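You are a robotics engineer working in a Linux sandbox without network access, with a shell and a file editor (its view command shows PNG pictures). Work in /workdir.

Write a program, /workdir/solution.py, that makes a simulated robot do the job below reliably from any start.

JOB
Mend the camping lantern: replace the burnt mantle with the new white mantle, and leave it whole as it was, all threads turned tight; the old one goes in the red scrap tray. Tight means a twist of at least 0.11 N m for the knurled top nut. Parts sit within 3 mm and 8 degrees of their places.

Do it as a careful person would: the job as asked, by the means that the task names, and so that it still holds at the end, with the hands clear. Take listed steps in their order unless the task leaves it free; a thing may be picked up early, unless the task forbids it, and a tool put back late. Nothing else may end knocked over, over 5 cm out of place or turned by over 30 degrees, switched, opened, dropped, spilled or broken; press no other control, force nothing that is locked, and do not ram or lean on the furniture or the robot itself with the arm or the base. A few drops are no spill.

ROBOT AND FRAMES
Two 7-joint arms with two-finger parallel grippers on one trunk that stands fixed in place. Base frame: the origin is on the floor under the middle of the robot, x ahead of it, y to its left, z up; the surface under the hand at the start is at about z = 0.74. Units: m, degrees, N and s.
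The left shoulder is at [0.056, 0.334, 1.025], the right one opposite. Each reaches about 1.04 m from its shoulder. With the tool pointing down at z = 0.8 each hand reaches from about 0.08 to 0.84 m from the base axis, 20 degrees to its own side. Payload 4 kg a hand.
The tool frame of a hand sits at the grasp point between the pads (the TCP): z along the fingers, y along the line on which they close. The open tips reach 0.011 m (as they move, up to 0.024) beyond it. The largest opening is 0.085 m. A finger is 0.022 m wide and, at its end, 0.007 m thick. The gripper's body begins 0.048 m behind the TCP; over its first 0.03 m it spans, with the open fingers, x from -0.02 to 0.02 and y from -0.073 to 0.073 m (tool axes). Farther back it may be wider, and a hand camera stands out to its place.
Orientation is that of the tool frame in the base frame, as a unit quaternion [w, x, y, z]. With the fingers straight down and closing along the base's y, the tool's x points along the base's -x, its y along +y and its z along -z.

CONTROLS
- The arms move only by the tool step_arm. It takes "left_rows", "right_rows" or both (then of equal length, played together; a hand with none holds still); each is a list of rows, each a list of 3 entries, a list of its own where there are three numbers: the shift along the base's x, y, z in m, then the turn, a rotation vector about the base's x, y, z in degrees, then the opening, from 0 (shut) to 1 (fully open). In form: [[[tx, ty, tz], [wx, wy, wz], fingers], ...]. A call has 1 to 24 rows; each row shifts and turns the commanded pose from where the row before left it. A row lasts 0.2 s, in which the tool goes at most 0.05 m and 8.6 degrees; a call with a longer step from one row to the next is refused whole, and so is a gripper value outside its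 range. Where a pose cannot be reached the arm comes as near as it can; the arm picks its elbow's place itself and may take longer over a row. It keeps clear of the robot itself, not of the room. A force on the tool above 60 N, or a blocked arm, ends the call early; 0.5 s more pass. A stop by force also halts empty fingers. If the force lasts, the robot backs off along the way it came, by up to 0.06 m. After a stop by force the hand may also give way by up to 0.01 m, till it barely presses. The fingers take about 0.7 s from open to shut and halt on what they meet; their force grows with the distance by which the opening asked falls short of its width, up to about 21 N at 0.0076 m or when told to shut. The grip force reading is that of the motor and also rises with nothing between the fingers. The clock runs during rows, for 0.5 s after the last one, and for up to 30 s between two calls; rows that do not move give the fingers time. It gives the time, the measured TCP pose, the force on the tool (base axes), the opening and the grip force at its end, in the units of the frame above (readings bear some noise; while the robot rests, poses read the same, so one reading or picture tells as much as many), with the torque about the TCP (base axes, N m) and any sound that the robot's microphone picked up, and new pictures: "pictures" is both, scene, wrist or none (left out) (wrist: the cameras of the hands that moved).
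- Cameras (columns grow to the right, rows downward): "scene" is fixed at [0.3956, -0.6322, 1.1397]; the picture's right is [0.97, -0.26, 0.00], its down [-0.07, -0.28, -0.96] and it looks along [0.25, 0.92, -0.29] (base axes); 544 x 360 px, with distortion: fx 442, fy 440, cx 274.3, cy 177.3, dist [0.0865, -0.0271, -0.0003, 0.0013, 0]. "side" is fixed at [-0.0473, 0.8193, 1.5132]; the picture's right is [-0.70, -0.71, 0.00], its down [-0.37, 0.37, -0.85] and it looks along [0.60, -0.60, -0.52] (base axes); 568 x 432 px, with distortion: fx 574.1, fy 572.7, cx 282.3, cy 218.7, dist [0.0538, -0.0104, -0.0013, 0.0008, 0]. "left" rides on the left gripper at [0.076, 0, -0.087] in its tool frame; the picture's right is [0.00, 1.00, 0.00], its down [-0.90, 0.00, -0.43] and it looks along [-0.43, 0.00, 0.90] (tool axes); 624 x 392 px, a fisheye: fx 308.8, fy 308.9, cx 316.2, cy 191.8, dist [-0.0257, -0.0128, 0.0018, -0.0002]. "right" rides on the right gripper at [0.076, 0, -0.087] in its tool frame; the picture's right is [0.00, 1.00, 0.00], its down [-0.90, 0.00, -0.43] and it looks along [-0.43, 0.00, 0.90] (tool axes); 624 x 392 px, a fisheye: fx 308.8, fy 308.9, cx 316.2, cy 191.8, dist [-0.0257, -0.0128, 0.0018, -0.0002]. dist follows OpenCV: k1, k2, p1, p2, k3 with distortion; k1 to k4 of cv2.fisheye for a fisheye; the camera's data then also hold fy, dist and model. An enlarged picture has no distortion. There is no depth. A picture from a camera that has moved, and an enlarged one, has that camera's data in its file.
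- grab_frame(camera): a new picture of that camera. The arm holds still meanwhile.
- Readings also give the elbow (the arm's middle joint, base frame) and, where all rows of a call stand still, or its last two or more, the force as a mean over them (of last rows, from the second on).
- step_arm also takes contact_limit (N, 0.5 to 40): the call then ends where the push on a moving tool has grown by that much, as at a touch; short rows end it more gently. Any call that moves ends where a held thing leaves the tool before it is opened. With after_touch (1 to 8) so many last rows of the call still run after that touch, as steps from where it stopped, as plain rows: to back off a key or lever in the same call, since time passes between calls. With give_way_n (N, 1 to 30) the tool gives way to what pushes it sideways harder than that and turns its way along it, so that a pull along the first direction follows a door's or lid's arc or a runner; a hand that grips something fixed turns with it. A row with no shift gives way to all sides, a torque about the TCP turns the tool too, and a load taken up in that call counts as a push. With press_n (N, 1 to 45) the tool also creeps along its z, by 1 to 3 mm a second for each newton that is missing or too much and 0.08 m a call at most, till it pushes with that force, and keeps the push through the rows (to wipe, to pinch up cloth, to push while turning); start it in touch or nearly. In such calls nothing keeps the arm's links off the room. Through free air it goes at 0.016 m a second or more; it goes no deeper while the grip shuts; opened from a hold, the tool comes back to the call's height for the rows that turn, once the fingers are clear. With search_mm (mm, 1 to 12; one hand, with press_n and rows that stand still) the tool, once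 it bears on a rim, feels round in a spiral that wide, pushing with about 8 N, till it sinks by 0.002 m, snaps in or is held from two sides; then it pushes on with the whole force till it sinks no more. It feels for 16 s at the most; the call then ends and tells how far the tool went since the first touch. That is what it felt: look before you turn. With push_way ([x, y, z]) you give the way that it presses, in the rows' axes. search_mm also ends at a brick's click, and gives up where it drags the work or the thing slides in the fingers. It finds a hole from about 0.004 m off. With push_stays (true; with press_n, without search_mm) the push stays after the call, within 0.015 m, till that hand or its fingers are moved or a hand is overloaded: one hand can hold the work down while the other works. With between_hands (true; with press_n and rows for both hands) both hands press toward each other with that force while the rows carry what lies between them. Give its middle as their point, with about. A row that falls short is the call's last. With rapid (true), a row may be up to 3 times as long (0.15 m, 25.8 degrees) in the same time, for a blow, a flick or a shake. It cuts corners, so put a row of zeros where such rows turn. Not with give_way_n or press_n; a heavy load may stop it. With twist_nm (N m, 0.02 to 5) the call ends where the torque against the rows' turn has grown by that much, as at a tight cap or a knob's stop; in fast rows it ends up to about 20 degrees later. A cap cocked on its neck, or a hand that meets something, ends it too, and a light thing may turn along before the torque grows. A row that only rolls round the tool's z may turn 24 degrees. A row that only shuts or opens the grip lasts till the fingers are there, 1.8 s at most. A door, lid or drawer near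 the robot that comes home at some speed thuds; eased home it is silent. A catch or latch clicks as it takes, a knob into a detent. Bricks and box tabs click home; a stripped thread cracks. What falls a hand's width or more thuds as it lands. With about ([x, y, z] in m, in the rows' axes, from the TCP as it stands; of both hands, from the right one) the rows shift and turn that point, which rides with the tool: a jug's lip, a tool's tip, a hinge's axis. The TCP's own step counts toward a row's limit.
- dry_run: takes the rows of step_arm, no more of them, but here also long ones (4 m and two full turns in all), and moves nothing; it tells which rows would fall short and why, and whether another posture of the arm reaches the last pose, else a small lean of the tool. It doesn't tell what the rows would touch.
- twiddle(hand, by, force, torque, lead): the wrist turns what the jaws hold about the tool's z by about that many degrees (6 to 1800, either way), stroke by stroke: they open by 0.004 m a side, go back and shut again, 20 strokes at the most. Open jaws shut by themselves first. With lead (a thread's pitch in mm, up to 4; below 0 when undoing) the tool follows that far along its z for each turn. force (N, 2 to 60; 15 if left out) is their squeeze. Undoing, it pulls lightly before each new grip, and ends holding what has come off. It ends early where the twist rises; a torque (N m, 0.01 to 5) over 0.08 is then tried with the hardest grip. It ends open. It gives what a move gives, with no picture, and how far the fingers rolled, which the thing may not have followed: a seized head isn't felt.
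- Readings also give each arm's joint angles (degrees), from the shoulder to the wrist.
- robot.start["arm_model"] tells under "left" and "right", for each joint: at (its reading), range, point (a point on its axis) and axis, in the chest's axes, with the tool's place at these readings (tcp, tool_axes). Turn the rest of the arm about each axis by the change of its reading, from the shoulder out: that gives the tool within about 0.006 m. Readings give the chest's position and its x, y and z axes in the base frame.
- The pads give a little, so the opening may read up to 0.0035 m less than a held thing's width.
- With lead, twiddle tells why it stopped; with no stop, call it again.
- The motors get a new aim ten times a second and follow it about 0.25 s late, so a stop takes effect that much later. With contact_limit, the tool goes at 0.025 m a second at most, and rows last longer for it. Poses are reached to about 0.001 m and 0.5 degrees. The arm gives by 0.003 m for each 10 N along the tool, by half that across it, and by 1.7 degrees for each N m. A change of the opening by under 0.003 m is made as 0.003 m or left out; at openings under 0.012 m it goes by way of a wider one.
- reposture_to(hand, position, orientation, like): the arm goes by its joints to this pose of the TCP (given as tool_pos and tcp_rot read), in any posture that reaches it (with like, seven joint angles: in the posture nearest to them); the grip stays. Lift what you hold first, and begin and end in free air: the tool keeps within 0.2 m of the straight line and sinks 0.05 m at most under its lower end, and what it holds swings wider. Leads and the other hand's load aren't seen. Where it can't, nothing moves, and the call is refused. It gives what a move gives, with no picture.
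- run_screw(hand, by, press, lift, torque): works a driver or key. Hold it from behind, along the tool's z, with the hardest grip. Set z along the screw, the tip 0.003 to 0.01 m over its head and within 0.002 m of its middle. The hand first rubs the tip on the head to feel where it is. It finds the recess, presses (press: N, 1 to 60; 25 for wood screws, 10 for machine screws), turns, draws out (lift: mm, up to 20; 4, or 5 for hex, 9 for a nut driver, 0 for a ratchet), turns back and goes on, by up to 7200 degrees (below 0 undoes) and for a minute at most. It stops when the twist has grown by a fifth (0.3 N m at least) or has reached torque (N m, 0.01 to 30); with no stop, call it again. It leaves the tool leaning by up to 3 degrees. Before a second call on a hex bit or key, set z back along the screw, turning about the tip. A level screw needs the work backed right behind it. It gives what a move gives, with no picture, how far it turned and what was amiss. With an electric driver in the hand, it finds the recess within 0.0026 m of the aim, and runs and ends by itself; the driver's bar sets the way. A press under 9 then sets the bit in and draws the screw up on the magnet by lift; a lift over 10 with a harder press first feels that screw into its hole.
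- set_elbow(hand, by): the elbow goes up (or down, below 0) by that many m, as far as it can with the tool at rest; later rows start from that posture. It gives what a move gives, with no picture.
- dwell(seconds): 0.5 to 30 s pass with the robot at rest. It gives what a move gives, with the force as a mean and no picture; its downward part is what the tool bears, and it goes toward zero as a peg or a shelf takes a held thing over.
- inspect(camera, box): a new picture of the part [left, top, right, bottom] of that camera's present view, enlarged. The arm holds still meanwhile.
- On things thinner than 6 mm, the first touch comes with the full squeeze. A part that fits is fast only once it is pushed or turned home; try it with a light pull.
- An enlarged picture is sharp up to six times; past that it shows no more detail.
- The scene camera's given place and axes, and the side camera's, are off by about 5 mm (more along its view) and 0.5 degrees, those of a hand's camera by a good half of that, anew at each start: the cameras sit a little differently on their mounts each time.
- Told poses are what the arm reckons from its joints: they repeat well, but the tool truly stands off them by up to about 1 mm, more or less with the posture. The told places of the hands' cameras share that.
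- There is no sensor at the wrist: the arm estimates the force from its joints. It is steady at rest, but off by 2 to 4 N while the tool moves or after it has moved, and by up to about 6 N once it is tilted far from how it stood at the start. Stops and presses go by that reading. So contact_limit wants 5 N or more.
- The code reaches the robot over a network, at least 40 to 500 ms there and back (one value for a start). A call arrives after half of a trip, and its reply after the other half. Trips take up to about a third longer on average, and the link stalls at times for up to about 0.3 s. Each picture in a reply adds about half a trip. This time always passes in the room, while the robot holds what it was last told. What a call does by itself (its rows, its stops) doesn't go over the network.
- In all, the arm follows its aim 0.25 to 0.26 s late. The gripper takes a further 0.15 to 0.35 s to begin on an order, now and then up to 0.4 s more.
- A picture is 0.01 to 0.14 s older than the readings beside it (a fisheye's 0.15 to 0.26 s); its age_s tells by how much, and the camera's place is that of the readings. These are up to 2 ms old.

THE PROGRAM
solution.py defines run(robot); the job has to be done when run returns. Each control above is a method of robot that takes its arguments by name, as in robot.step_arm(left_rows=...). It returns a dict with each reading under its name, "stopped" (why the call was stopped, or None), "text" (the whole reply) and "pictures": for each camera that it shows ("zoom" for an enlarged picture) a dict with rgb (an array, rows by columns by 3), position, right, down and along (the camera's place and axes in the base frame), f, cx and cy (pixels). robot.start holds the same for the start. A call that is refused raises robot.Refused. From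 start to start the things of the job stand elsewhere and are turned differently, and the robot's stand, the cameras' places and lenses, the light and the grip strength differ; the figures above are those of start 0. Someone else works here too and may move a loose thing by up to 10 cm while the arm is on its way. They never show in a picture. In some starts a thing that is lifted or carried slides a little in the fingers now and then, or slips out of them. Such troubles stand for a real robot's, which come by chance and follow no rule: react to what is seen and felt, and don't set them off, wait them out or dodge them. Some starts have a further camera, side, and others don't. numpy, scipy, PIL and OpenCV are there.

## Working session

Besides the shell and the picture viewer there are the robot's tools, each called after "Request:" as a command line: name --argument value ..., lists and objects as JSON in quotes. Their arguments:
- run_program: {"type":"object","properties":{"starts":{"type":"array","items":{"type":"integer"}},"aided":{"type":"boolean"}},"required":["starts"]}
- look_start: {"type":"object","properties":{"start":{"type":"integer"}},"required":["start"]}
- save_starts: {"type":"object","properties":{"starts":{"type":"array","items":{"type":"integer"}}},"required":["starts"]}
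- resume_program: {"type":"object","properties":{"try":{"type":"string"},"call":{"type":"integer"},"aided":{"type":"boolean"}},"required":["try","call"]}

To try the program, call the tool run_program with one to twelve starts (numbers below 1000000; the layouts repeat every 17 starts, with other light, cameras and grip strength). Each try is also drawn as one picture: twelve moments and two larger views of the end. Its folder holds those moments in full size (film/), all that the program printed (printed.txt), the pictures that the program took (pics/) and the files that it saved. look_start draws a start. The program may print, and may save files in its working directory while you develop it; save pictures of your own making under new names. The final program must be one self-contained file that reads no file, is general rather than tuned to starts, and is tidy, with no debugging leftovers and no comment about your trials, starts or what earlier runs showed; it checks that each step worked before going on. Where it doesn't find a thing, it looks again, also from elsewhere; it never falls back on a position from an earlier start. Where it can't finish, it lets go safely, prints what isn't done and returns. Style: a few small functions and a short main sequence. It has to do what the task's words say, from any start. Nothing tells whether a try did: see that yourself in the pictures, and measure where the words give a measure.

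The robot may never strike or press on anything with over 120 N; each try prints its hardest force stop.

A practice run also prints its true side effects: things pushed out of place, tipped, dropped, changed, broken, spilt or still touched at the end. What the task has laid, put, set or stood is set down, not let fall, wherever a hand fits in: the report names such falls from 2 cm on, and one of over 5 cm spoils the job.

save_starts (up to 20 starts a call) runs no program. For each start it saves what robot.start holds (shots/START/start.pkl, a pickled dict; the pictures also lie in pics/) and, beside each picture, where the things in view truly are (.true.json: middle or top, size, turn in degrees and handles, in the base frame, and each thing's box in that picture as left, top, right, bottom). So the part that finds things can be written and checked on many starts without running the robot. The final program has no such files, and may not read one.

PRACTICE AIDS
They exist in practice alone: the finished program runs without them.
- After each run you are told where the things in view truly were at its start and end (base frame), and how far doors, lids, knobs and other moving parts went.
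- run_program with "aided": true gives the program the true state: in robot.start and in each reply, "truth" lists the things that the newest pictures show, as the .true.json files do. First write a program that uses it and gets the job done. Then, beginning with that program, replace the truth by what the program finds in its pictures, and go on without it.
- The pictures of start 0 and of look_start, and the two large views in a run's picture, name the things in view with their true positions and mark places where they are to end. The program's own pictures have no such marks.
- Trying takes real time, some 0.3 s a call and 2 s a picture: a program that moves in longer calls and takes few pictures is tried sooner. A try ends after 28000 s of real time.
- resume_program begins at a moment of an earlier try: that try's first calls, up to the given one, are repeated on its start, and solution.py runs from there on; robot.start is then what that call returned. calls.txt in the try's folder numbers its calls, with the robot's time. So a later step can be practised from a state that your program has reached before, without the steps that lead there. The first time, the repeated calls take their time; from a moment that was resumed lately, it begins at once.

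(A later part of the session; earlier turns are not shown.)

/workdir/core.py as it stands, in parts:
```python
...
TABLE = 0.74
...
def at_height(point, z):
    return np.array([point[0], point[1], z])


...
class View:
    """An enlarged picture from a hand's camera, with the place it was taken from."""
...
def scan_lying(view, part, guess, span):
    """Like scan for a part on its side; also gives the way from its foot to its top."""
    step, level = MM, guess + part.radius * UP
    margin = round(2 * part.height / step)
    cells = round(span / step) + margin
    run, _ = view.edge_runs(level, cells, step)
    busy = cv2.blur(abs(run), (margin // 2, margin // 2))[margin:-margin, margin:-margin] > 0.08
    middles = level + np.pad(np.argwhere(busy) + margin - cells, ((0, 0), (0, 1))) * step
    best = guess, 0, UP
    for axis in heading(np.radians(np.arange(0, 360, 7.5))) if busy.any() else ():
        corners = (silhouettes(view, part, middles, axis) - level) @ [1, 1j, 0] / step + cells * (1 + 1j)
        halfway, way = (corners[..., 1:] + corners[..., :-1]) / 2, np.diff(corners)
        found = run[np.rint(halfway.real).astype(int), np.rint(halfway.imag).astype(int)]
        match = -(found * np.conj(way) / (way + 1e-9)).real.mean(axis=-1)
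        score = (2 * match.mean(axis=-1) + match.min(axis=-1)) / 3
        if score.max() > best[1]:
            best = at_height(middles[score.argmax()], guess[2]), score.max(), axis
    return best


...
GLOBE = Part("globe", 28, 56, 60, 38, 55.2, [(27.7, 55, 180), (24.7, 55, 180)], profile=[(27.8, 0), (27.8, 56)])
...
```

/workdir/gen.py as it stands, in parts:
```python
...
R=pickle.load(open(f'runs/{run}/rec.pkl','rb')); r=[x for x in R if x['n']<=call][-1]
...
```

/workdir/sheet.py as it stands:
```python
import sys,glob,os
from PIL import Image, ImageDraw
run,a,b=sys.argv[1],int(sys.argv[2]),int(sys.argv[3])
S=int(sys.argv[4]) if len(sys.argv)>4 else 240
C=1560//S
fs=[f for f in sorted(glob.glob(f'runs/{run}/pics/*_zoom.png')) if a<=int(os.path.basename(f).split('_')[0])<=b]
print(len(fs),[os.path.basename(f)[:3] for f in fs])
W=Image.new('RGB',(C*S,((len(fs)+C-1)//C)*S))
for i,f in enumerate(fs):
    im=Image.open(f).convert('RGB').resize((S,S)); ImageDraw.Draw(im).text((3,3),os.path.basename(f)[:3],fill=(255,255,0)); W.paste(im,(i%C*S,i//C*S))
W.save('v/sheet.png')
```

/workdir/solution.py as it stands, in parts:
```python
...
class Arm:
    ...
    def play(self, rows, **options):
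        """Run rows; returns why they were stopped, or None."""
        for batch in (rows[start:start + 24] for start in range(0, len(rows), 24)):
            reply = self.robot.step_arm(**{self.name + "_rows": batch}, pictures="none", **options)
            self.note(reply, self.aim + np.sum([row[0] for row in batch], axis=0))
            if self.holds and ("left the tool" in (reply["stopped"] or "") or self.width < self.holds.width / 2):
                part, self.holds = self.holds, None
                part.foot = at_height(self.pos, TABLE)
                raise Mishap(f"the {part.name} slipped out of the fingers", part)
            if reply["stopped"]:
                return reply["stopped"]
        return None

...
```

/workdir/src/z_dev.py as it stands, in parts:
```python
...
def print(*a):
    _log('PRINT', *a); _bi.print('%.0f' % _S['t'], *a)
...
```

View /workdir/v/sheet.png

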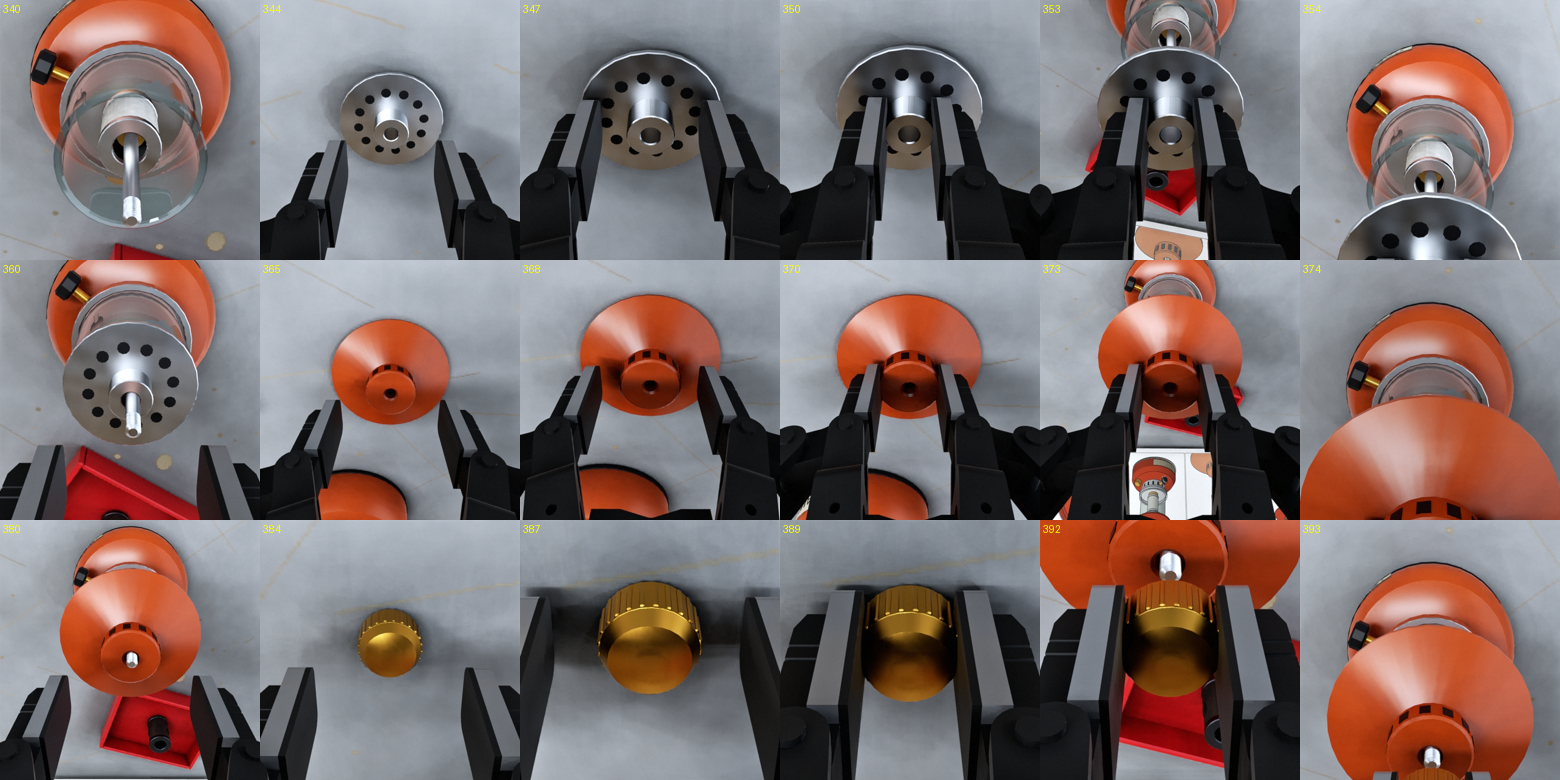

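View /workdir/runs/030_start310/film.png

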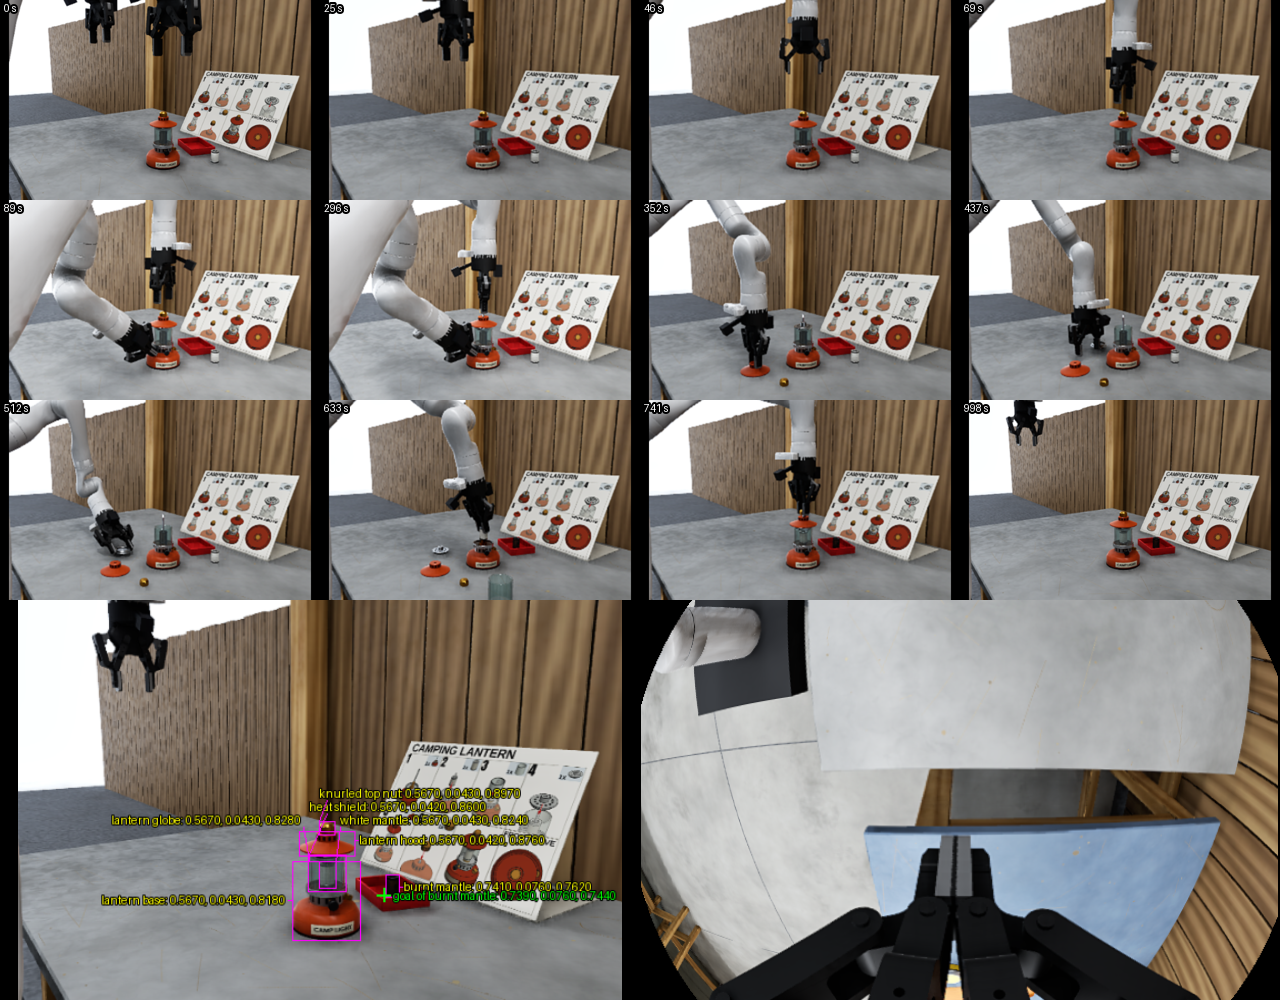

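Request:
run_program --starts '[318,319,320,321,322,425,429,433,437,438]' --aided false

```text
start 318: the program ran to its end; ended at 915 s after 322 calls; force stops 0; side effects: none; picture: runs/031_start318/film.png
truly, at the start (base frame, m): lantern base middle [0.661, 0.112, 0.818], turned -61.0 degrees; white mantle middle [0.642, -0.013, 0.758], turned 109.0 degrees; lantern globe middle [0.661, 0.112, 0.828], turned -61.0 degrees; heat shield middle [0.661, 0.112, 0.86], turned -61.0 degrees; lantern hood middle [0.661, 0.112, 0.876], turned -61.0 degrees; knurled top nut middle [0.661, 0.112, 0.897], turned -61.0 degrees; burnt mantle middle [0.661, 0.112, 0.824], turned -61.0 degrees; red scrap tray top [0.707, -0.103, 0.744], turned -9.0 degrees; red scrap tray middle [0.707, -0.103, 0.752], turned -9.0 degrees
truly, at the end (base frame, m): lantern base middle [0.662, 0.112, 0.818], turned -61.0 degrees; white mantle middle [0.662, 0.112, 0.824], turned 109.0 degrees; lantern globe middle [0.662, 0.112, 0.828], turned -60.0 degrees; heat shield middle [0.662, 0.112, 0.86], turned -54.0 degrees; lantern hood middle [0.662, 0.112, 0.876], turned -52.0 degrees; knurled top nut middle [0.662, 0.112, 0.897], turned 27.0 degrees; burnt mantle middle [0.709, -0.101, 0.762], turned -53.0 degrees; red scrap tray top [0.707, -0.103, 0.744], turned -10.0 degrees
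The lantern is mended.

start 319: the program ran to its end; ended at 893 s after 351 calls; force stops 0; side effects: none; picture: runs/031_start319/film.png
truly, at the start (base frame, m): lantern base middle [0.736, 0.213, 0.818], turned -88.0 degrees; white mantle middle [0.656, 0.317, 0.758], turned -113.0 degrees; lantern globe middle [0.736, 0.213, 0.828], turned -88.0 degrees; heat shield middle [0.736, 0.213, 0.86], turned -88.0 degrees; lantern hood middle [0.736, 0.213, 0.876], turned -88.0 degrees; knurled top nut middle [0.736, 0.213, 0.897], turned -88.0 degrees; burnt mantle middle [0.736, 0.213, 0.824], turned -88.0 degrees; red scrap tray top [0.69, -0.07, 0.744], turned -90.0 degrees
truly, at the end (base frame, m): lantern base middle [0.737, 0.213, 0.818], turned -88.0 degrees; white mantle middle [0.738, 0.213, 0.824], turned -114.0 degrees; lantern globe middle [0.737, 0.213, 0.828], turned -89.0 degrees; heat shield middle [0.737, 0.212, 0.86], turned -94.0 degrees; lantern hood middle [0.738, 0.213, 0.876], turned -89.0 degrees; knurled top nut middle [0.737, 0.213, 0.897], turned -48.0 degrees; burnt mantle middle [0.691, -0.072, 0.762], turned -89.0 degrees; red scrap tray top [0.69, -0.07, 0.744], turned -90.0 degrees
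The lantern is mended.

start 320: the program ran to its end; ended at 851 s after 349 calls; force stops 0; side effects: none; picture: runs/031_start320/film.png
truly, at the start (base frame, m): lantern base middle [0.589, 0.063, 0.818], turned -26.0 degrees; white mantle middle [0.465, -0.074, 0.758], turned -101.0 degrees; lantern globe middle [0.589, 0.063, 0.828], turned -26.0 degrees; heat shield middle [0.589, 0.063, 0.86], turned -26.0 degrees; lantern hood middle [0.589, 0.063, 0.876], turned -26.0 degrees; knurled top nut middle [0.589, 0.063, 0.897], turned -26.0 degrees; burnt mantle middle [0.589, 0.063, 0.824], turned -26.0 degrees; red scrap tray top [0.69, -0.12, 0.744], turned -90.0 degrees; red scrap tray middle [0.69, -0.12, 0.752], turned -90.0 degrees
truly, at the end (base frame, m): lantern base middle [0.589, 0.063, 0.818], turned -26.0 degrees; white mantle middle [0.589, 0.063, 0.824], turned -101.0 degrees; lantern globe middle [0.589, 0.062, 0.828], turned -26.0 degrees; heat shield middle [0.589, 0.063, 0.86], turned -25.0 degrees; lantern hood middle [0.589, 0.063, 0.876], turned -22.0 degrees; knurled top nut middle [0.589, 0.063, 0.897], turned 145.0 degrees; burnt mantle middle [0.692, -0.123, 0.762], turned -22.0 degrees; red scrap tray top [0.69, -0.12, 0.744], turned -90.0 degrees
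The lantern is mended.

start 321: the program ran to its end; ended at 978 s after 369 calls; force stops 0; side effects: none; picture: runs/031_start321/film.png
truly, at the start (base frame, m): lantern base middle [0.582, 0.06, 0.818], turned -21.0 degrees; white mantle middle [0.751, 0.039, 0.758], turned -27.0 degrees; lantern globe middle [0.582, 0.06, 0.828], turned -21.0 degrees; heat shield middle [0.582, 0.06, 0.86], turned -21.0 degrees; lantern hood middle [0.582, 0.06, 0.876], turned -21.0 degrees; knurled top nut middle [0.582, 0.06, 0.897], turned -21.0 degrees; burnt mantle middle [0.582, 0.06, 0.824], turned -21.0 degrees; red scrap tray top [0.639, -0.151, 0.744], turned 117.0 degrees; red scrap tray middle [0.639, -0.151, 0.752], turned 117.0 degrees
truly, at the end (base frame, m): lantern base middle [0.583, 0.06, 0.818], turned -22.0 degrees; white mantle middle [0.584, 0.06, 0.824], turned -27.0 degrees; lantern globe middle [0.583, 0.059, 0.828], turned -21.0 degrees; heat shield middle [0.582, 0.059, 0.86], turned -22.0 degrees; lantern hood middle [0.583, 0.06, 0.876], turned -22.0 degrees; knurled top nut middle [0.583, 0.06, 0.897], turned 15.0 degrees; burnt mantle middle [0.643, -0.152, 0.762], turned -22.0 degrees; red scrap tray top [0.639, -0.151, 0.744], turned 117.0 degrees
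Trying again: the white mantle slid in the fingers.
The lantern is mended.

start 322: the program ran to its end; ended at 930 s after 391 calls; force stops 0; side effects: none; picture: runs/031_start322/film.png
truly, at the start (base frame, m): lantern base middle [0.62, 0.26, 0.818], turned -104.0 degrees; white mantle middle [0.606, 0.113, 0.758], turned -28.0 degrees; lantern globe middle [0.62, 0.26, 0.828], turned -104.0 degrees; heat shield middle [0.62, 0.26, 0.86], turned -104.0 degrees; lantern hood middle [0.62, 0.26, 0.876], turned -104.0 degrees; knurled top nut middle [0.62, 0.26, 0.897], turned -104.0 degrees; burnt mantle middle [0.62, 0.26, 0.824], turned -104.0 degrees; red scrap tray top [0.661, -0.089, 0.744], turned -166.0 degrees
truly, at the end (base frame, m): lantern base middle [0.621, 0.261, 0.818], turned -105.0 degrees; white mantle middle [0.62, 0.261, 0.824], turned -37.0 degrees; lantern globe middle [0.622, 0.261, 0.828], turned -105.0 degrees; heat shield middle [0.622, 0.26, 0.86], turned -113.0 degrees; lantern hood middle [0.621, 0.261, 0.876], turned -104.0 degrees; knurled top nut middle [0.621, 0.261, 0.897], turned 66.0 degrees; burnt mantle middle [0.663, -0.089, 0.762], turned -114.0 degrees; red scrap tray top [0.661, -0.089, 0.744], turned -166.0 degrees
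The lantern is mended.

start 425: the program ran to its end; ended at 1012 s after 364 calls; force stops 0; side effects: none; picture: runs/031_start425/film.png
truly, at the start (base frame, m): lantern base middle [0.604, 0.16, 0.818], turned -125.0 degrees; white mantle middle [0.527, -0.077, 0.758], turned 105.0 degrees; lantern globe middle [0.604, 0.16, 0.828], turned -125.0 degrees; heat shield middle [0.604, 0.16, 0.86], turned -125.0 degrees; lantern hood middle [0.604, 0.16, 0.876], turned -125.0 degrees; knurled top nut middle [0.604, 0.16, 0.897], turned -125.0 degrees; burnt mantle middle [0.604, 0.16, 0.824], turned -125.0 degrees; red scrap tray top [0.69, -0.07, 0.744], turned -90.0 degrees; red scrap tray middle [0.69, -0.07, 0.752], turned -90.0 degrees
truly, at the end (base frame, m): lantern base middle [0.605, 0.161, 0.818], turned -125.0 degrees; white mantle middle [0.606, 0.161, 0.824], turned 105.0 degrees; lantern globe middle [0.605, 0.16, 0.828], turned -124.0 degrees; heat shield middle [0.605, 0.16, 0.86], turned -128.0 degrees; lantern hood middle [0.606, 0.16, 0.876], turned -122.0 degrees; knurled top nut middle [0.605, 0.161, 0.897], turned 41.0 degrees; burnt mantle middle [0.693, -0.071, 0.762], turned -125.0 degrees; red scrap tray top [0.69, -0.07, 0.744], turned -90.0 degrees
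Trying again: the white mantle is not where it was.
The lantern is mended.

start 429: the program ran to its end; ended at 943 s after 328 calls; force stops 0; side effects: ln globe is still touched; picture: runs/031_start429/film.png
truly, at the start (base frame, m): lantern base middle [0.567, 0.043, 0.818], turned -24.0 degrees; white mantle middle [0.705, -0.045, 0.758], turned -26.0 degrees; lantern globe middle [0.567, 0.043, 0.828], turned -24.0 degrees; heat shield middle [0.567, 0.043, 0.86], turned -24.0 degrees; lantern hood middle [0.567, 0.043, 0.876], turned -24.0 degrees; knurled top nut middle [0.567, 0.043, 0.897], turned -24.0 degrees; burnt mantle middle [0.567, 0.043, 0.824], turned -24.0 degrees; red scrap tray top [0.739, 0.076, 0.744], turned 72.0 degrees
truly, at the end (base frame, m): lantern base middle [0.567, 0.043, 0.818], turned -24.0 degrees; white mantle middle [0.568, 0.043, 0.824], turned -23.0 degrees; lantern globe middle [0.18, 0.066, 0.758], turned 0.0 degrees; heat shield middle [0.501, 0.18, 0.75], turned -24.0 degrees; lantern hood middle [0.423, 0.086, 0.752], turned -25.0 degrees; knurled top nut middle [0.521, -0.1, 0.748], turned 69.0 degrees; burnt mantle middle [0.741, 0.078, 0.762], turned -24.0 degrees; red scrap tray top [0.739, 0.076, 0.744], turned 72.0 degrees
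Trying again: the globe slipped out of the fingers.
Stopped: the globe is nowhere to be seen. Not done: mount the globe, mount the heat shield, mount the hood, screw down the top nut

start 433: the program ran to its end; ended at 923 s after 323 calls; force stops 0; side effects: none; picture: runs/031_start433/film.png
truly, at the start (base frame, m): lantern base middle [0.605, -0.112, 0.818], turned -82.0 degrees; white mantle middle [0.565, -0.218, 0.758], turned -66.0 degrees; lantern globe middle [0.605, -0.112, 0.828], turned -82.0 degrees; heat shield middle [0.605, -0.112, 0.86], turned -82.0 degrees; lantern hood middle [0.605, -0.112, 0.876], turned -82.0 degrees; knurled top nut middle [0.605, -0.112, 0.897], turned -82.0 degrees; burnt mantle middle [0.605, -0.112, 0.824], turned -82.0 degrees; red scrap tray top [0.74, -0.22, 0.744], turned -90.0 degrees; red scrap tray middle [0.74, -0.22, 0.752], turned -90.0 degrees
truly, at the end (base frame, m): lantern base middle [0.605, -0.112, 0.818], turned -82.0 degrees; white mantle middle [0.606, -0.112, 0.824], turned -66.0 degrees; lantern globe middle [0.605, -0.112, 0.828], turned -82.0 degrees; heat shield middle [0.605, -0.112, 0.86], turned -82.0 degrees; lantern hood middle [0.606, -0.112, 0.876], turned -82.0 degrees; knurled top nut middle [0.605, -0.112, 0.897], turned -62.0 degrees; burnt mantle middle [0.743, -0.222, 0.762], turned -83.0 degrees; red scrap tray top [0.74, -0.22, 0.744], turned -90.0 degrees
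The lantern is mended.

start 437: the program ran to its end; ended at 879 s after 331 calls; force stops 0; side effects: none; picture: runs/031_start437/film.png
truly, at the start (base frame, m): lantern base middle [0.661, 0.112, 0.818], turned -61.0 degrees; white mantle middle [0.642, -0.013, 0.758], turned 109.0 degrees; lantern globe middle [0.661, 0.112, 0.828], turned -61.0 degrees; heat shield middle [0.661, 0.112, 0.86], turned -61.0 degrees; lantern hood middle [0.661, 0.112, 0.876], turned -61.0 degrees; knurled top nut middle [0.661, 0.112, 0.897], turned -61.0 degrees; burnt mantle middle [0.661, 0.112, 0.824], turned -61.0 degrees; red scrap tray top [0.707, -0.103, 0.744], turned -9.0 degrees; red scrap tray middle [0.707, -0.103, 0.752], turned -9.0 degrees
truly, at the end (base frame, m): lantern base middle [0.662, 0.112, 0.818], turned -61.0 degrees; white mantle middle [0.662, 0.112, 0.824], turned 109.0 degrees; lantern globe middle [0.662, 0.113, 0.828], turned -60.0 degrees; heat shield middle [0.663, 0.112, 0.86], turned -61.0 degrees; lantern hood middle [0.662, 0.111, 0.876], turned -60.0 degrees; knurled top nut middle [0.662, 0.112, 0.897], turned 153.0 degrees; burnt mantle middle [0.709, -0.104, 0.762], turned -60.0 degrees; red scrap tray top [0.707, -0.103, 0.744], turned -10.0 degrees
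The lantern is mended.

start 438: the program ran to its end; ended at 936 s after 370 calls; force stops 0; side effects: none; picture: runs/031_start438/film.png
truly, at the start (base frame, m): lantern base middle [0.736, 0.213, 0.818], turned -88.0 degrees; white mantle middle [0.656, 0.317, 0.758], turned -113.0 degrees; lantern globe middle [0.736, 0.213, 0.828], turned -88.0 degrees; heat shield middle [0.736, 0.213, 0.86], turned -88.0 degrees; lantern hood middle [0.736, 0.213, 0.876], turned -88.0 degrees; knurled top nut middle [0.736, 0.213, 0.897], turned -88.0 degrees; burnt mantle middle [0.736, 0.213, 0.824], turned -88.0 degrees; red scrap tray top [0.69, -0.07, 0.744], turned -90.0 degrees; red scrap tray middle [0.69, -0.07, 0.752], turned -90.0 degrees
truly, at the end (base frame, m): lantern base middle [0.736, 0.213, 0.818], turned -88.0 degrees; white mantle middle [0.736, 0.213, 0.824], turned -113.0 degrees; lantern globe middle [0.737, 0.213, 0.828], turned -88.0 degrees; heat shield middle [0.737, 0.213, 0.86], turned -90.0 degrees; lantern hood middle [0.736, 0.214, 0.876], turned -89.0 degrees; knurled top nut middle [0.736, 0.213, 0.897], turned -18.0 degrees; burnt mantle middle [0.693, -0.069, 0.762], turned -89.0 degrees; red scrap tray top [0.69, -0.07, 0.744], turned -90.0 degrees
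Trying again: the globe slid in the fingers.
The lantern is mended.
```

View /workdir/runs/031_start429/film.png

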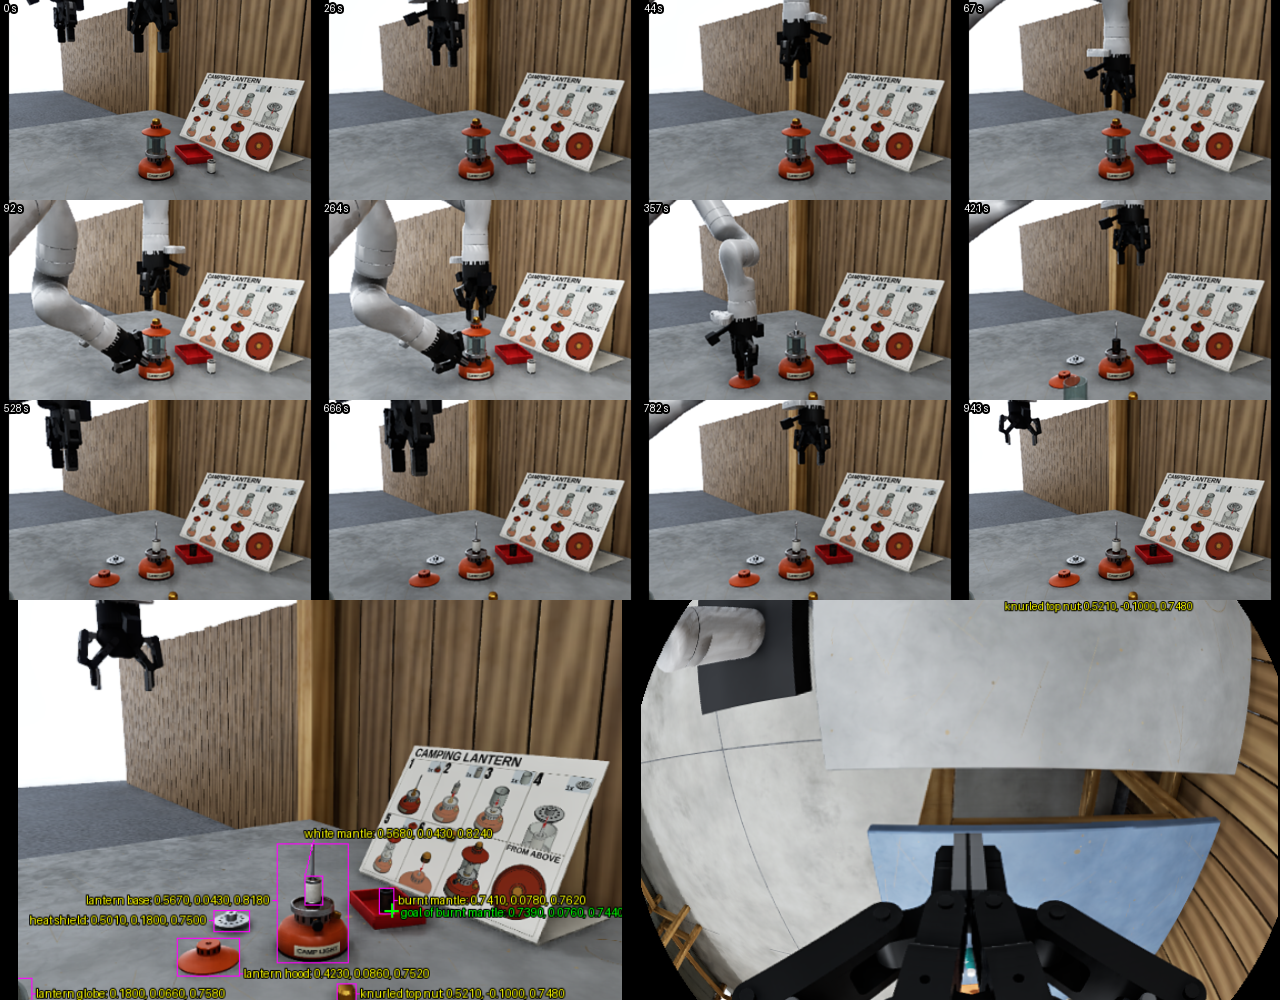

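```bash
cd /workdir && cmp solution.py keep_final_v2.py && sed -n '205,262p' runs/031_start429/calls.txt | tr '\n' ';' | sed 's/step_arm/s/g'; python sheet.py 031_start429 222 290 220
```

```text
205 495.7 s inspect;206 496.8 s s;207 498.6 s s;208 498.7 s inspect;209 501.1 s s;210 502.7 s s;211 503.5 s s;212 507.1 s s;213 508.6 s reposture_to;214 509.4 s s;215 510.2 s reposture_to;216 512.2 s s;217 516.0 s s;218 516.1 s inspect;219 516.4 s inspect;220 517.7 s s;221 520.3 s s;222 520.4 s inspect;223 527.6 s inspect;224 533.4 s inspect;225 538.8 s inspect;226 544.8 s inspect;227 549.6 s inspect;228 552.8 s inspect;229 562.3 s s;230 562.4 s inspect;231 565.1 s s;232 565.2 s inspect;233 571.8 s inspect;234 581.0 s s;235 581.0 s inspect;236 583.3 s s;237 583.4 s inspect;238 589.5 s inspect;239 595.4 s inspect;240 604.3 s s;241 604.4 s inspect;242 606.7 s s;243 606.8 s inspect;244 613.4 s s;245 613.5 s inspect;246 615.8 s s;247 615.9 s inspect;248 619.5 s inspect;249 623.7 s inspect;250 632.9 s s;251 633.0 s inspect;252 635.2 s s;253 635.4 s inspect;254 640.9 s inspect;255 649.2 s s;256 649.3 s inspect;257 655.5 s inspect;258 661.6 s inspect;259 666.3 s inspect;260 673.2 s inspect;261 676.7 s inspect;262 680.2 s inspect;32 ['225', '229', '233', '236', '246', '247', '250', '251', '253', '254', '255', '256', '257', '260', '262', '263', '265', '267', '268', '269', '272', '274', '276', '278', '279', '280', '283', '285', '286', '288', '289', '290']
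```

View /workdir/v/sheet.png

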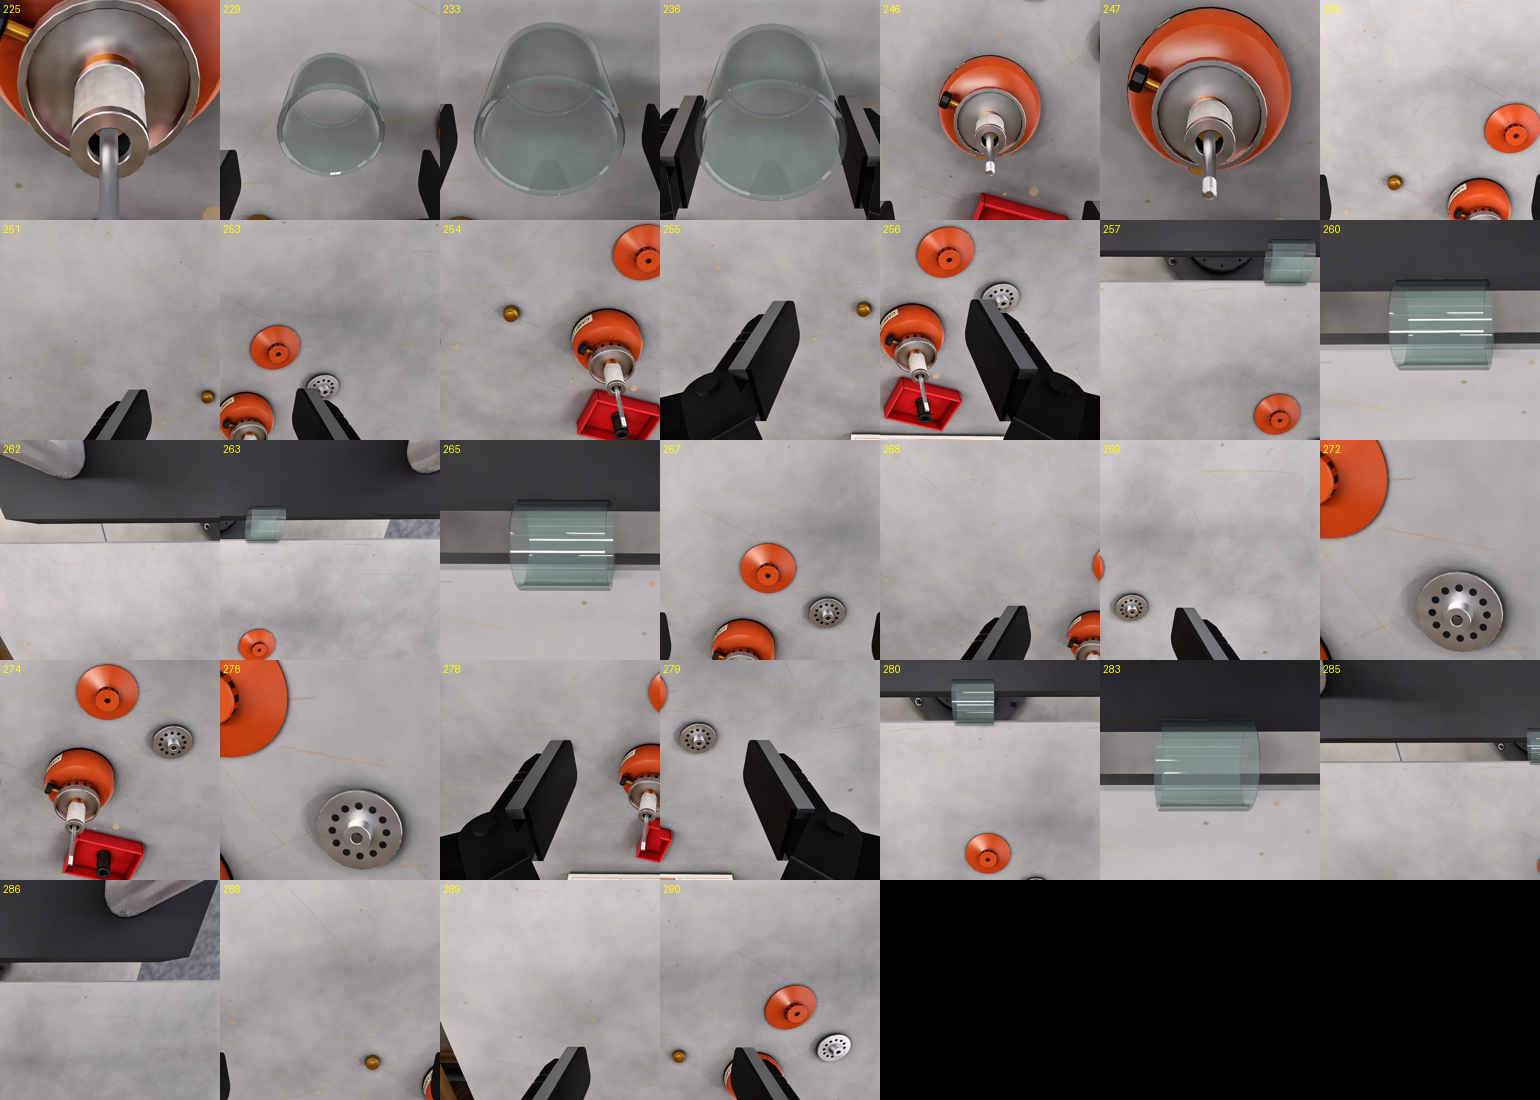

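```bash
cd /workdir && cat gen.py src/e_setup.py src/e_topple.py; cat > t15.py <<'E'
import json,numpy as np,cv2,time
from PIL import Image
from core import *
d='runs/031_start429/pics/'
mount=np.append([0.076,0,-0.087],Rot.from_matrix(np.transpose([[0,1,0],[-0.903,0,-0.43],[-0.43,0,0.903]])).as_rotvec())
def load(n):
    j=json.load(open(d+'%03d_zoom.json'%n)); im=np.array(Image.open(d+'%03d_zoom.png'%n).convert('RGB'))
    A=Rot.from_matrix(np.transpose([j[k] for k in('right','down','along')])); R=A*Rot.from_rotvec(mount[3:]).inv()
    return View(dict(rgb=im,f=j['f'],cx=j['cx'],cy=j['cy']),np.array(j['position'])-R.apply(mount[:3]),R,0.085,mount)
for n in (257,260,263,265,280,283):
    v=load(n)
    for dz in (0,-0.01):
        f,s,a=scan_lying(v,GLOBE,np.array([0.183,0.066,TABLE+dz]),0.014)
        print(n,dz,(f*1e3).round(1),round(s,2),a.round(2),end=' | ')
    print('eye',v.eye.round(3))
E
python t15.py
```

```text
"""gen.py RUN CALL EXP: solution.py = core + harness + state of that run at that call + experiment"""
import sys, re, pickle, numpy as np
run, call, exp = sys.argv[1], int(sys.argv[2]), sys.argv[3]
R=pickle.load(open(f'runs/{run}/rec.pkl','rb')); r=[x for x in R if x['n']<=call][-1]
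hand=re.search(r"TWIDDLE \{'hand': '(\w+)'", open(f'runs/{run}/log.txt').read())[1]
model=[l for l in open('src/e_setup.py') if l.startswith('_ARM_MODEL')][0]
s=open('core.py').read()+open('src/z_dev.py').read()+model+f'''
_T0 = {r['truth']!r}
def _foot(p): t = _tr(p.name); return np.array([*t['centre'][:2], TABLE if t['tilt'] > 20 else t['foot_top_z'][0]])
def _setup(robot):
    for k, t in _T0.items(): _T.setdefault(k, t)
    robot._up(robot._r.grab_frame(camera='scene'))
    r = robot._r.dwell(seconds=0.5); st = dict(robot._r.start); st.update(r)
    st['pictures'] = {{h: robot._r.grab_frame(camera=h)['pictures'][h] for h in ('left', 'right')}}
    st.setdefault('arm_model', _ARM_MODEL); robot.start = st
    arm, helper = Arm(robot, {hand!r}), Arm(robot, {'right' if hand=='left' else 'left'!r})
    arm.helper, helper.helper = helper, arm; arm.mount = np.array({r['mount'].tolist()!r})
    for p in (*PARTS, BASE, TRAY): p.foot = _foot(p) if _tr(p.name) else None
    for p in PARTS:
        if p.foot is None: p.foot = at_height(BASE.foot, p.seat)
    return arm, helper
'''+open(f'src/{exp}.py').read()
open('solution.py','w').write(s)

# ---- experiment: let parts fall, then take search pictures ----
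_MOUNTS = {(0.65, 0.129): [0.073513, -0.00176, -0.081857, -0.344046, -0.348878, 1.544659], (0.565, 0.18): [0.075658, 0.000184, -0.08558, -0.352926, -0.348669, 1.54484], (0.568, 0.236): [0.075419, 0.000554, -0.084527, -0.345528, -0.345025, 1.541863], (0.616, 0.064): [0.07569, -0.000544, -0.082324, -0.351588, -0.355092, 1.541542], (0.605, 0.16): [0.076967, -0.001107, -0.085509, -0.351303, -0.353651, 1.541796]}
_ARM_MODEL = {'left': {'at': [-42.04, 26.02, -73.61, 82.09, 24.97, 90.03, 150.16], 'range': [[-175.0, 175.0], [-126.0, 126.0], [-175.0, 175.0], [2.0, 145.0], [-175.0, 175.0], [-117.0, 117.0], [-175.0, 175.0]], 'point': [[0.06, 0.33, -0.1284], [0.0564, 0.334, 0.0], [0.1207, 0.4005, 0.189], [0.1864, 0.4573, 0.3808], [0.3643, 0.3487, 0.3837], [0.4562, 0.2959, 0.3838], [0.4562, 0.2959, 0.2163]], 'axis': [[0.0, 0.0, -1.0], [-0.6696, 0.7427, 0.0], [0.3259, 0.2938, 0.8986], [0.4513, 0.7869, -0.4209], [0.8677, -0.4971, 0.001], [0.4971, 0.8677, 0.0014], [0.001, 0.001, -1.0]], 'slides': [False, False, False, False, False, False, False], 'tcp': [0.4564, 0.2961, 0.0743], 'tool_axes': [[-1.0, -0.0005, -0.001], [-0.0005, 1.0, 0.001], [0.001, 0.001, -1.0]]}, 'right': {'at': [6.3, 18.8, -30.85, 77.8, 9.55, 86.0, 143.55], 'range': [[-175.0, 175.0], [-126.0, 126.0], [-175.0, 175.0], [2.0, 145.0], [-175.0, 175.0], [-117.0, 117.0], [-175.0, 175.0]], 'point': [[0.06, -0.33, -0.1284], [0.0606, -0.3353, 0.0], [0.1287, -0.3342, 0.1992], [0.1924, -0.3217, 0.3994], [0.3559, -0.193, 0.3857], [0.4408, -0.1301, 0.3783], [0.4406, -0.13, 0.2108]], 'axis': [[0.0, 0.0, 1.0], [-0.1097, 0.994, 0.0], [-0.3204, -0.0354, -0.9466], [-0.5768, 0.8, 0.1653], [-0.8022, -0.5929, 0.0704], [-0.5944, 0.8042, -0.0003], [0.0004, 0.0006, 1.0]], 'slides': [False, False, False, False, False, False, False], 'tcp': [0.4406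, -0.1301, 0.0688], 'tool_axes': [[-1.0, -0.0003, 0.0004], [-0.0003, 1.0, -0.0006], [-0.0004, -0.0006, -1.0]]}}
def _foot(p): t = _tr(p.name); return np.array([*t['centre'][:2], t['foot_top_z'][0]])
def _setup(robot):
    robot._up(robot._r.grab_frame(camera='scene'))
    r = robot._r.step_arm(left_rows=[[[0,0,0],[0,0,0],1]], pictures='both'); robot._up(r)
    st = dict(robot._r.start); st.update(r); st['pictures'] = dict(r['pictures']); st['pictures']['right'] = robot._r.grab_frame(camera='right')['pictures']['right']
    st.setdefault('arm_model', _ARM_MODEL); robot.start = st
    arm, helper = Arm(robot, 'left'), Arm(robot, 'right')
    arm.helper, helper.helper = helper, arm
    key = min(_MOUNTS, key=lambda k: np.hypot(*(np.array(k) - _tr('lantern base')['centre'][:2])))
    arm.mount = np.array(_MOUNTS[key])
    for p in (*PARTS, BASE, TRAY): p.foot = _foot(p)
    return arm, helper
def _run0(robot):
    arm, helper = _setup(robot)
    rng = np.random.default_rng()
    for part, lean in TOPPLE:
        try:
            goal = free_spot(arm, part, 0.18) + [*rng.uniform(-.02, .02, 2), 0]
            rot = take(arm, part, goal)
            arm.travel(at_height(goal, 0.93), pointing_down(-90))
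            yaw = -90 + rng.uniform(-30, 30)
            arm.move(at_height(goal, 0.93), pointing_down(yaw, 50))
            arm.move(at_height(goal, 0.88 if lean > 60 else 0.79), pointing_down(yaw, lean))
            arm.holds = None; part.foot = goal; arm.set_gap(FULL_GAP); arm.move(arm.pos - arm.rot.apply(0.05 * UP) + 0.03 * UP)
        except Mishap as m:
            _log('mishap', m); part.foot = at_height(part.foot, TABLE)
        _log('TOPPLED', part.name)
        try:
            persist(_first, arm, part)
        except Failure as f:
            _log('FAIL', f)
        robot._up(robot._r.grab_frame(camera='scene')); _bi.print(part.name, _ts(part.name))
def _first(arm, part):
    if not _S.get(part.name): _S[part.name] = 1; raise Mishap('test', part)
TOPPLE = [(WHITE, 58), (SHIELD, 105), (NUT, 100), (GLOBE, 58), (HOOD, 105)]
257 0 [185.  68. 740.] 0.44 [-0. -1.  0.] | 257 -0.01 [185.  68. 730.] 0.76 [0. 1. 0.] | eye [ 0.222 -0.039  1.154]
260 0 [175.  74. 740.] 0.33 [0.13 0.99 0.  ] | 260 -0.01 [182.  70. 730.] 0.53 [0. 1. 0.] | eye [0.047 0.137 1.155]
263 0 [186.  65. 740.] 0.56 [0. 1. 0.] | 263 -0.01 [185.  67. 730.] 0.79 [0. 1. 0.] | eye [ 0.223 -0.038  1.155]
265 0 [177.  73. 740.] 0.39 [0.13 0.99 0.  ] | 265 -0.01 [182.  70. 730.] 0.52 [0. 1. 0.] | eye [0.047 0.134 1.154]
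280 0 [186.  68. 740.] 0.45 [1. 0. 0.] | 280 -0.01 [184.  69. 730.] 0.78 [-0. -1.  0.] | eye [0.222 0.091 1.155]
283 0 [176.  65. 740.] 0.34 [-0.13  0.99  0.  ] | 283 -0.01 [181.  69. 730.] 0.53 [0. 1. 0.] | eye [ 4.700e-02 -1.000e-03  1.155e+00]
```

```bash
cd /workdir && ls shots | tr '\n' ' '; cat > t16.py <<'E'
import json,glob,numpy as np,cv2
from PIL import Image, ImageDraw
fs=sorted(glob.glob('runs/03[01]_start3*/pics/000_right.png'))
W=Image.new('RGB',(6*250,3*250))
for i,f in enumerate(fs):
    j=json.load(open(f[:-3]+'json')); im=np.array(Image.open(f).convert('RGB'))
    xs,ys=np.meshgrid(np.linspace(0.08,0.33,250),np.linspace(-0.25,0.0,250),indexing='ij')
    P=np.stack([xs,ys,0*xs+0.74],-1).reshape(-1,3)-j['position']
    L=P@np.transpose([j[k] for k in('right','down','along')])
    K=np.array([[j['f'],0,j['cx']],[0,j.get('fy',j['f']),j['cy']],[0,0,1.]])
    uv=cv2.fisheye.projectPoints(L[None],np.zeros(3),np.zeros(3),K,np.array(j['dist'][:4]))[0].reshape(250,250,2).astype(np.float32)
    o=Image.fromarray(cv2.remap(im,uv,None,cv2.INTER_LINEAR)); D=ImageDraw.Draw(o)
    D.line([(0,120),(30,120)],fill=(255,0,0)); D.text((3,235),f.split('/')[1],fill=(255,255,0)); W.paste(o,(i%6*250,i//6*250))
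W.save('v/edge.png')
E
python t16.py
cat >> t15.py <<'E'
import core,inspect
src=inspect.getsource(core.scan_lying).replace("best = at_height(middles[score.argmax()], guess[2]), score.max(), axis","best = at_height(middles[score.argmax()], guess[2]), score.max(), match[score.argmax()]")
exec(src)
for n in (260,265,283):
    v=load(n)
    for dz in (-0.006,-0.01,-0.014,-0.018):
        f,s,a=scan_lying(v,GLOBE,np.array([0.183,0.066,TABLE+dz]),0.014); print(n,dz,round(s,2),a.round(2))
E
python t15.py | tail -12
```

```text
0 1 10 11 12 13 14 15 16 2 3 4 5 6 7 8 9 260 -0.006 0.44 [0.61 0.59 0.16 0.99]
260 -0.01 0.53 [0.68 0.88 0.21 0.99]
260 -0.014 0.59 [0.61 0.93 0.34 0.98]
260 -0.018 0.65 [0.63 0.9  0.45 0.99]
265 -0.006 0.47 [0.64 0.56 0.22 0.99]
265 -0.01 0.52 [0.68 0.96 0.16 0.99]
265 -0.014 0.6 [0.58 0.86 0.4  0.98]
265 -0.018 0.62 [0.6  0.89 0.41 0.99]
283 -0.006 0.5 [0.37 0.84 0.26 0.99]
283 -0.01 0.53 [0.54 0.86 0.26 0.99]
283 -0.014 0.52 [0.46 0.99 0.35 0.64]
283 -0.018 0.48 [0.3  0.68 0.33 0.99]
```

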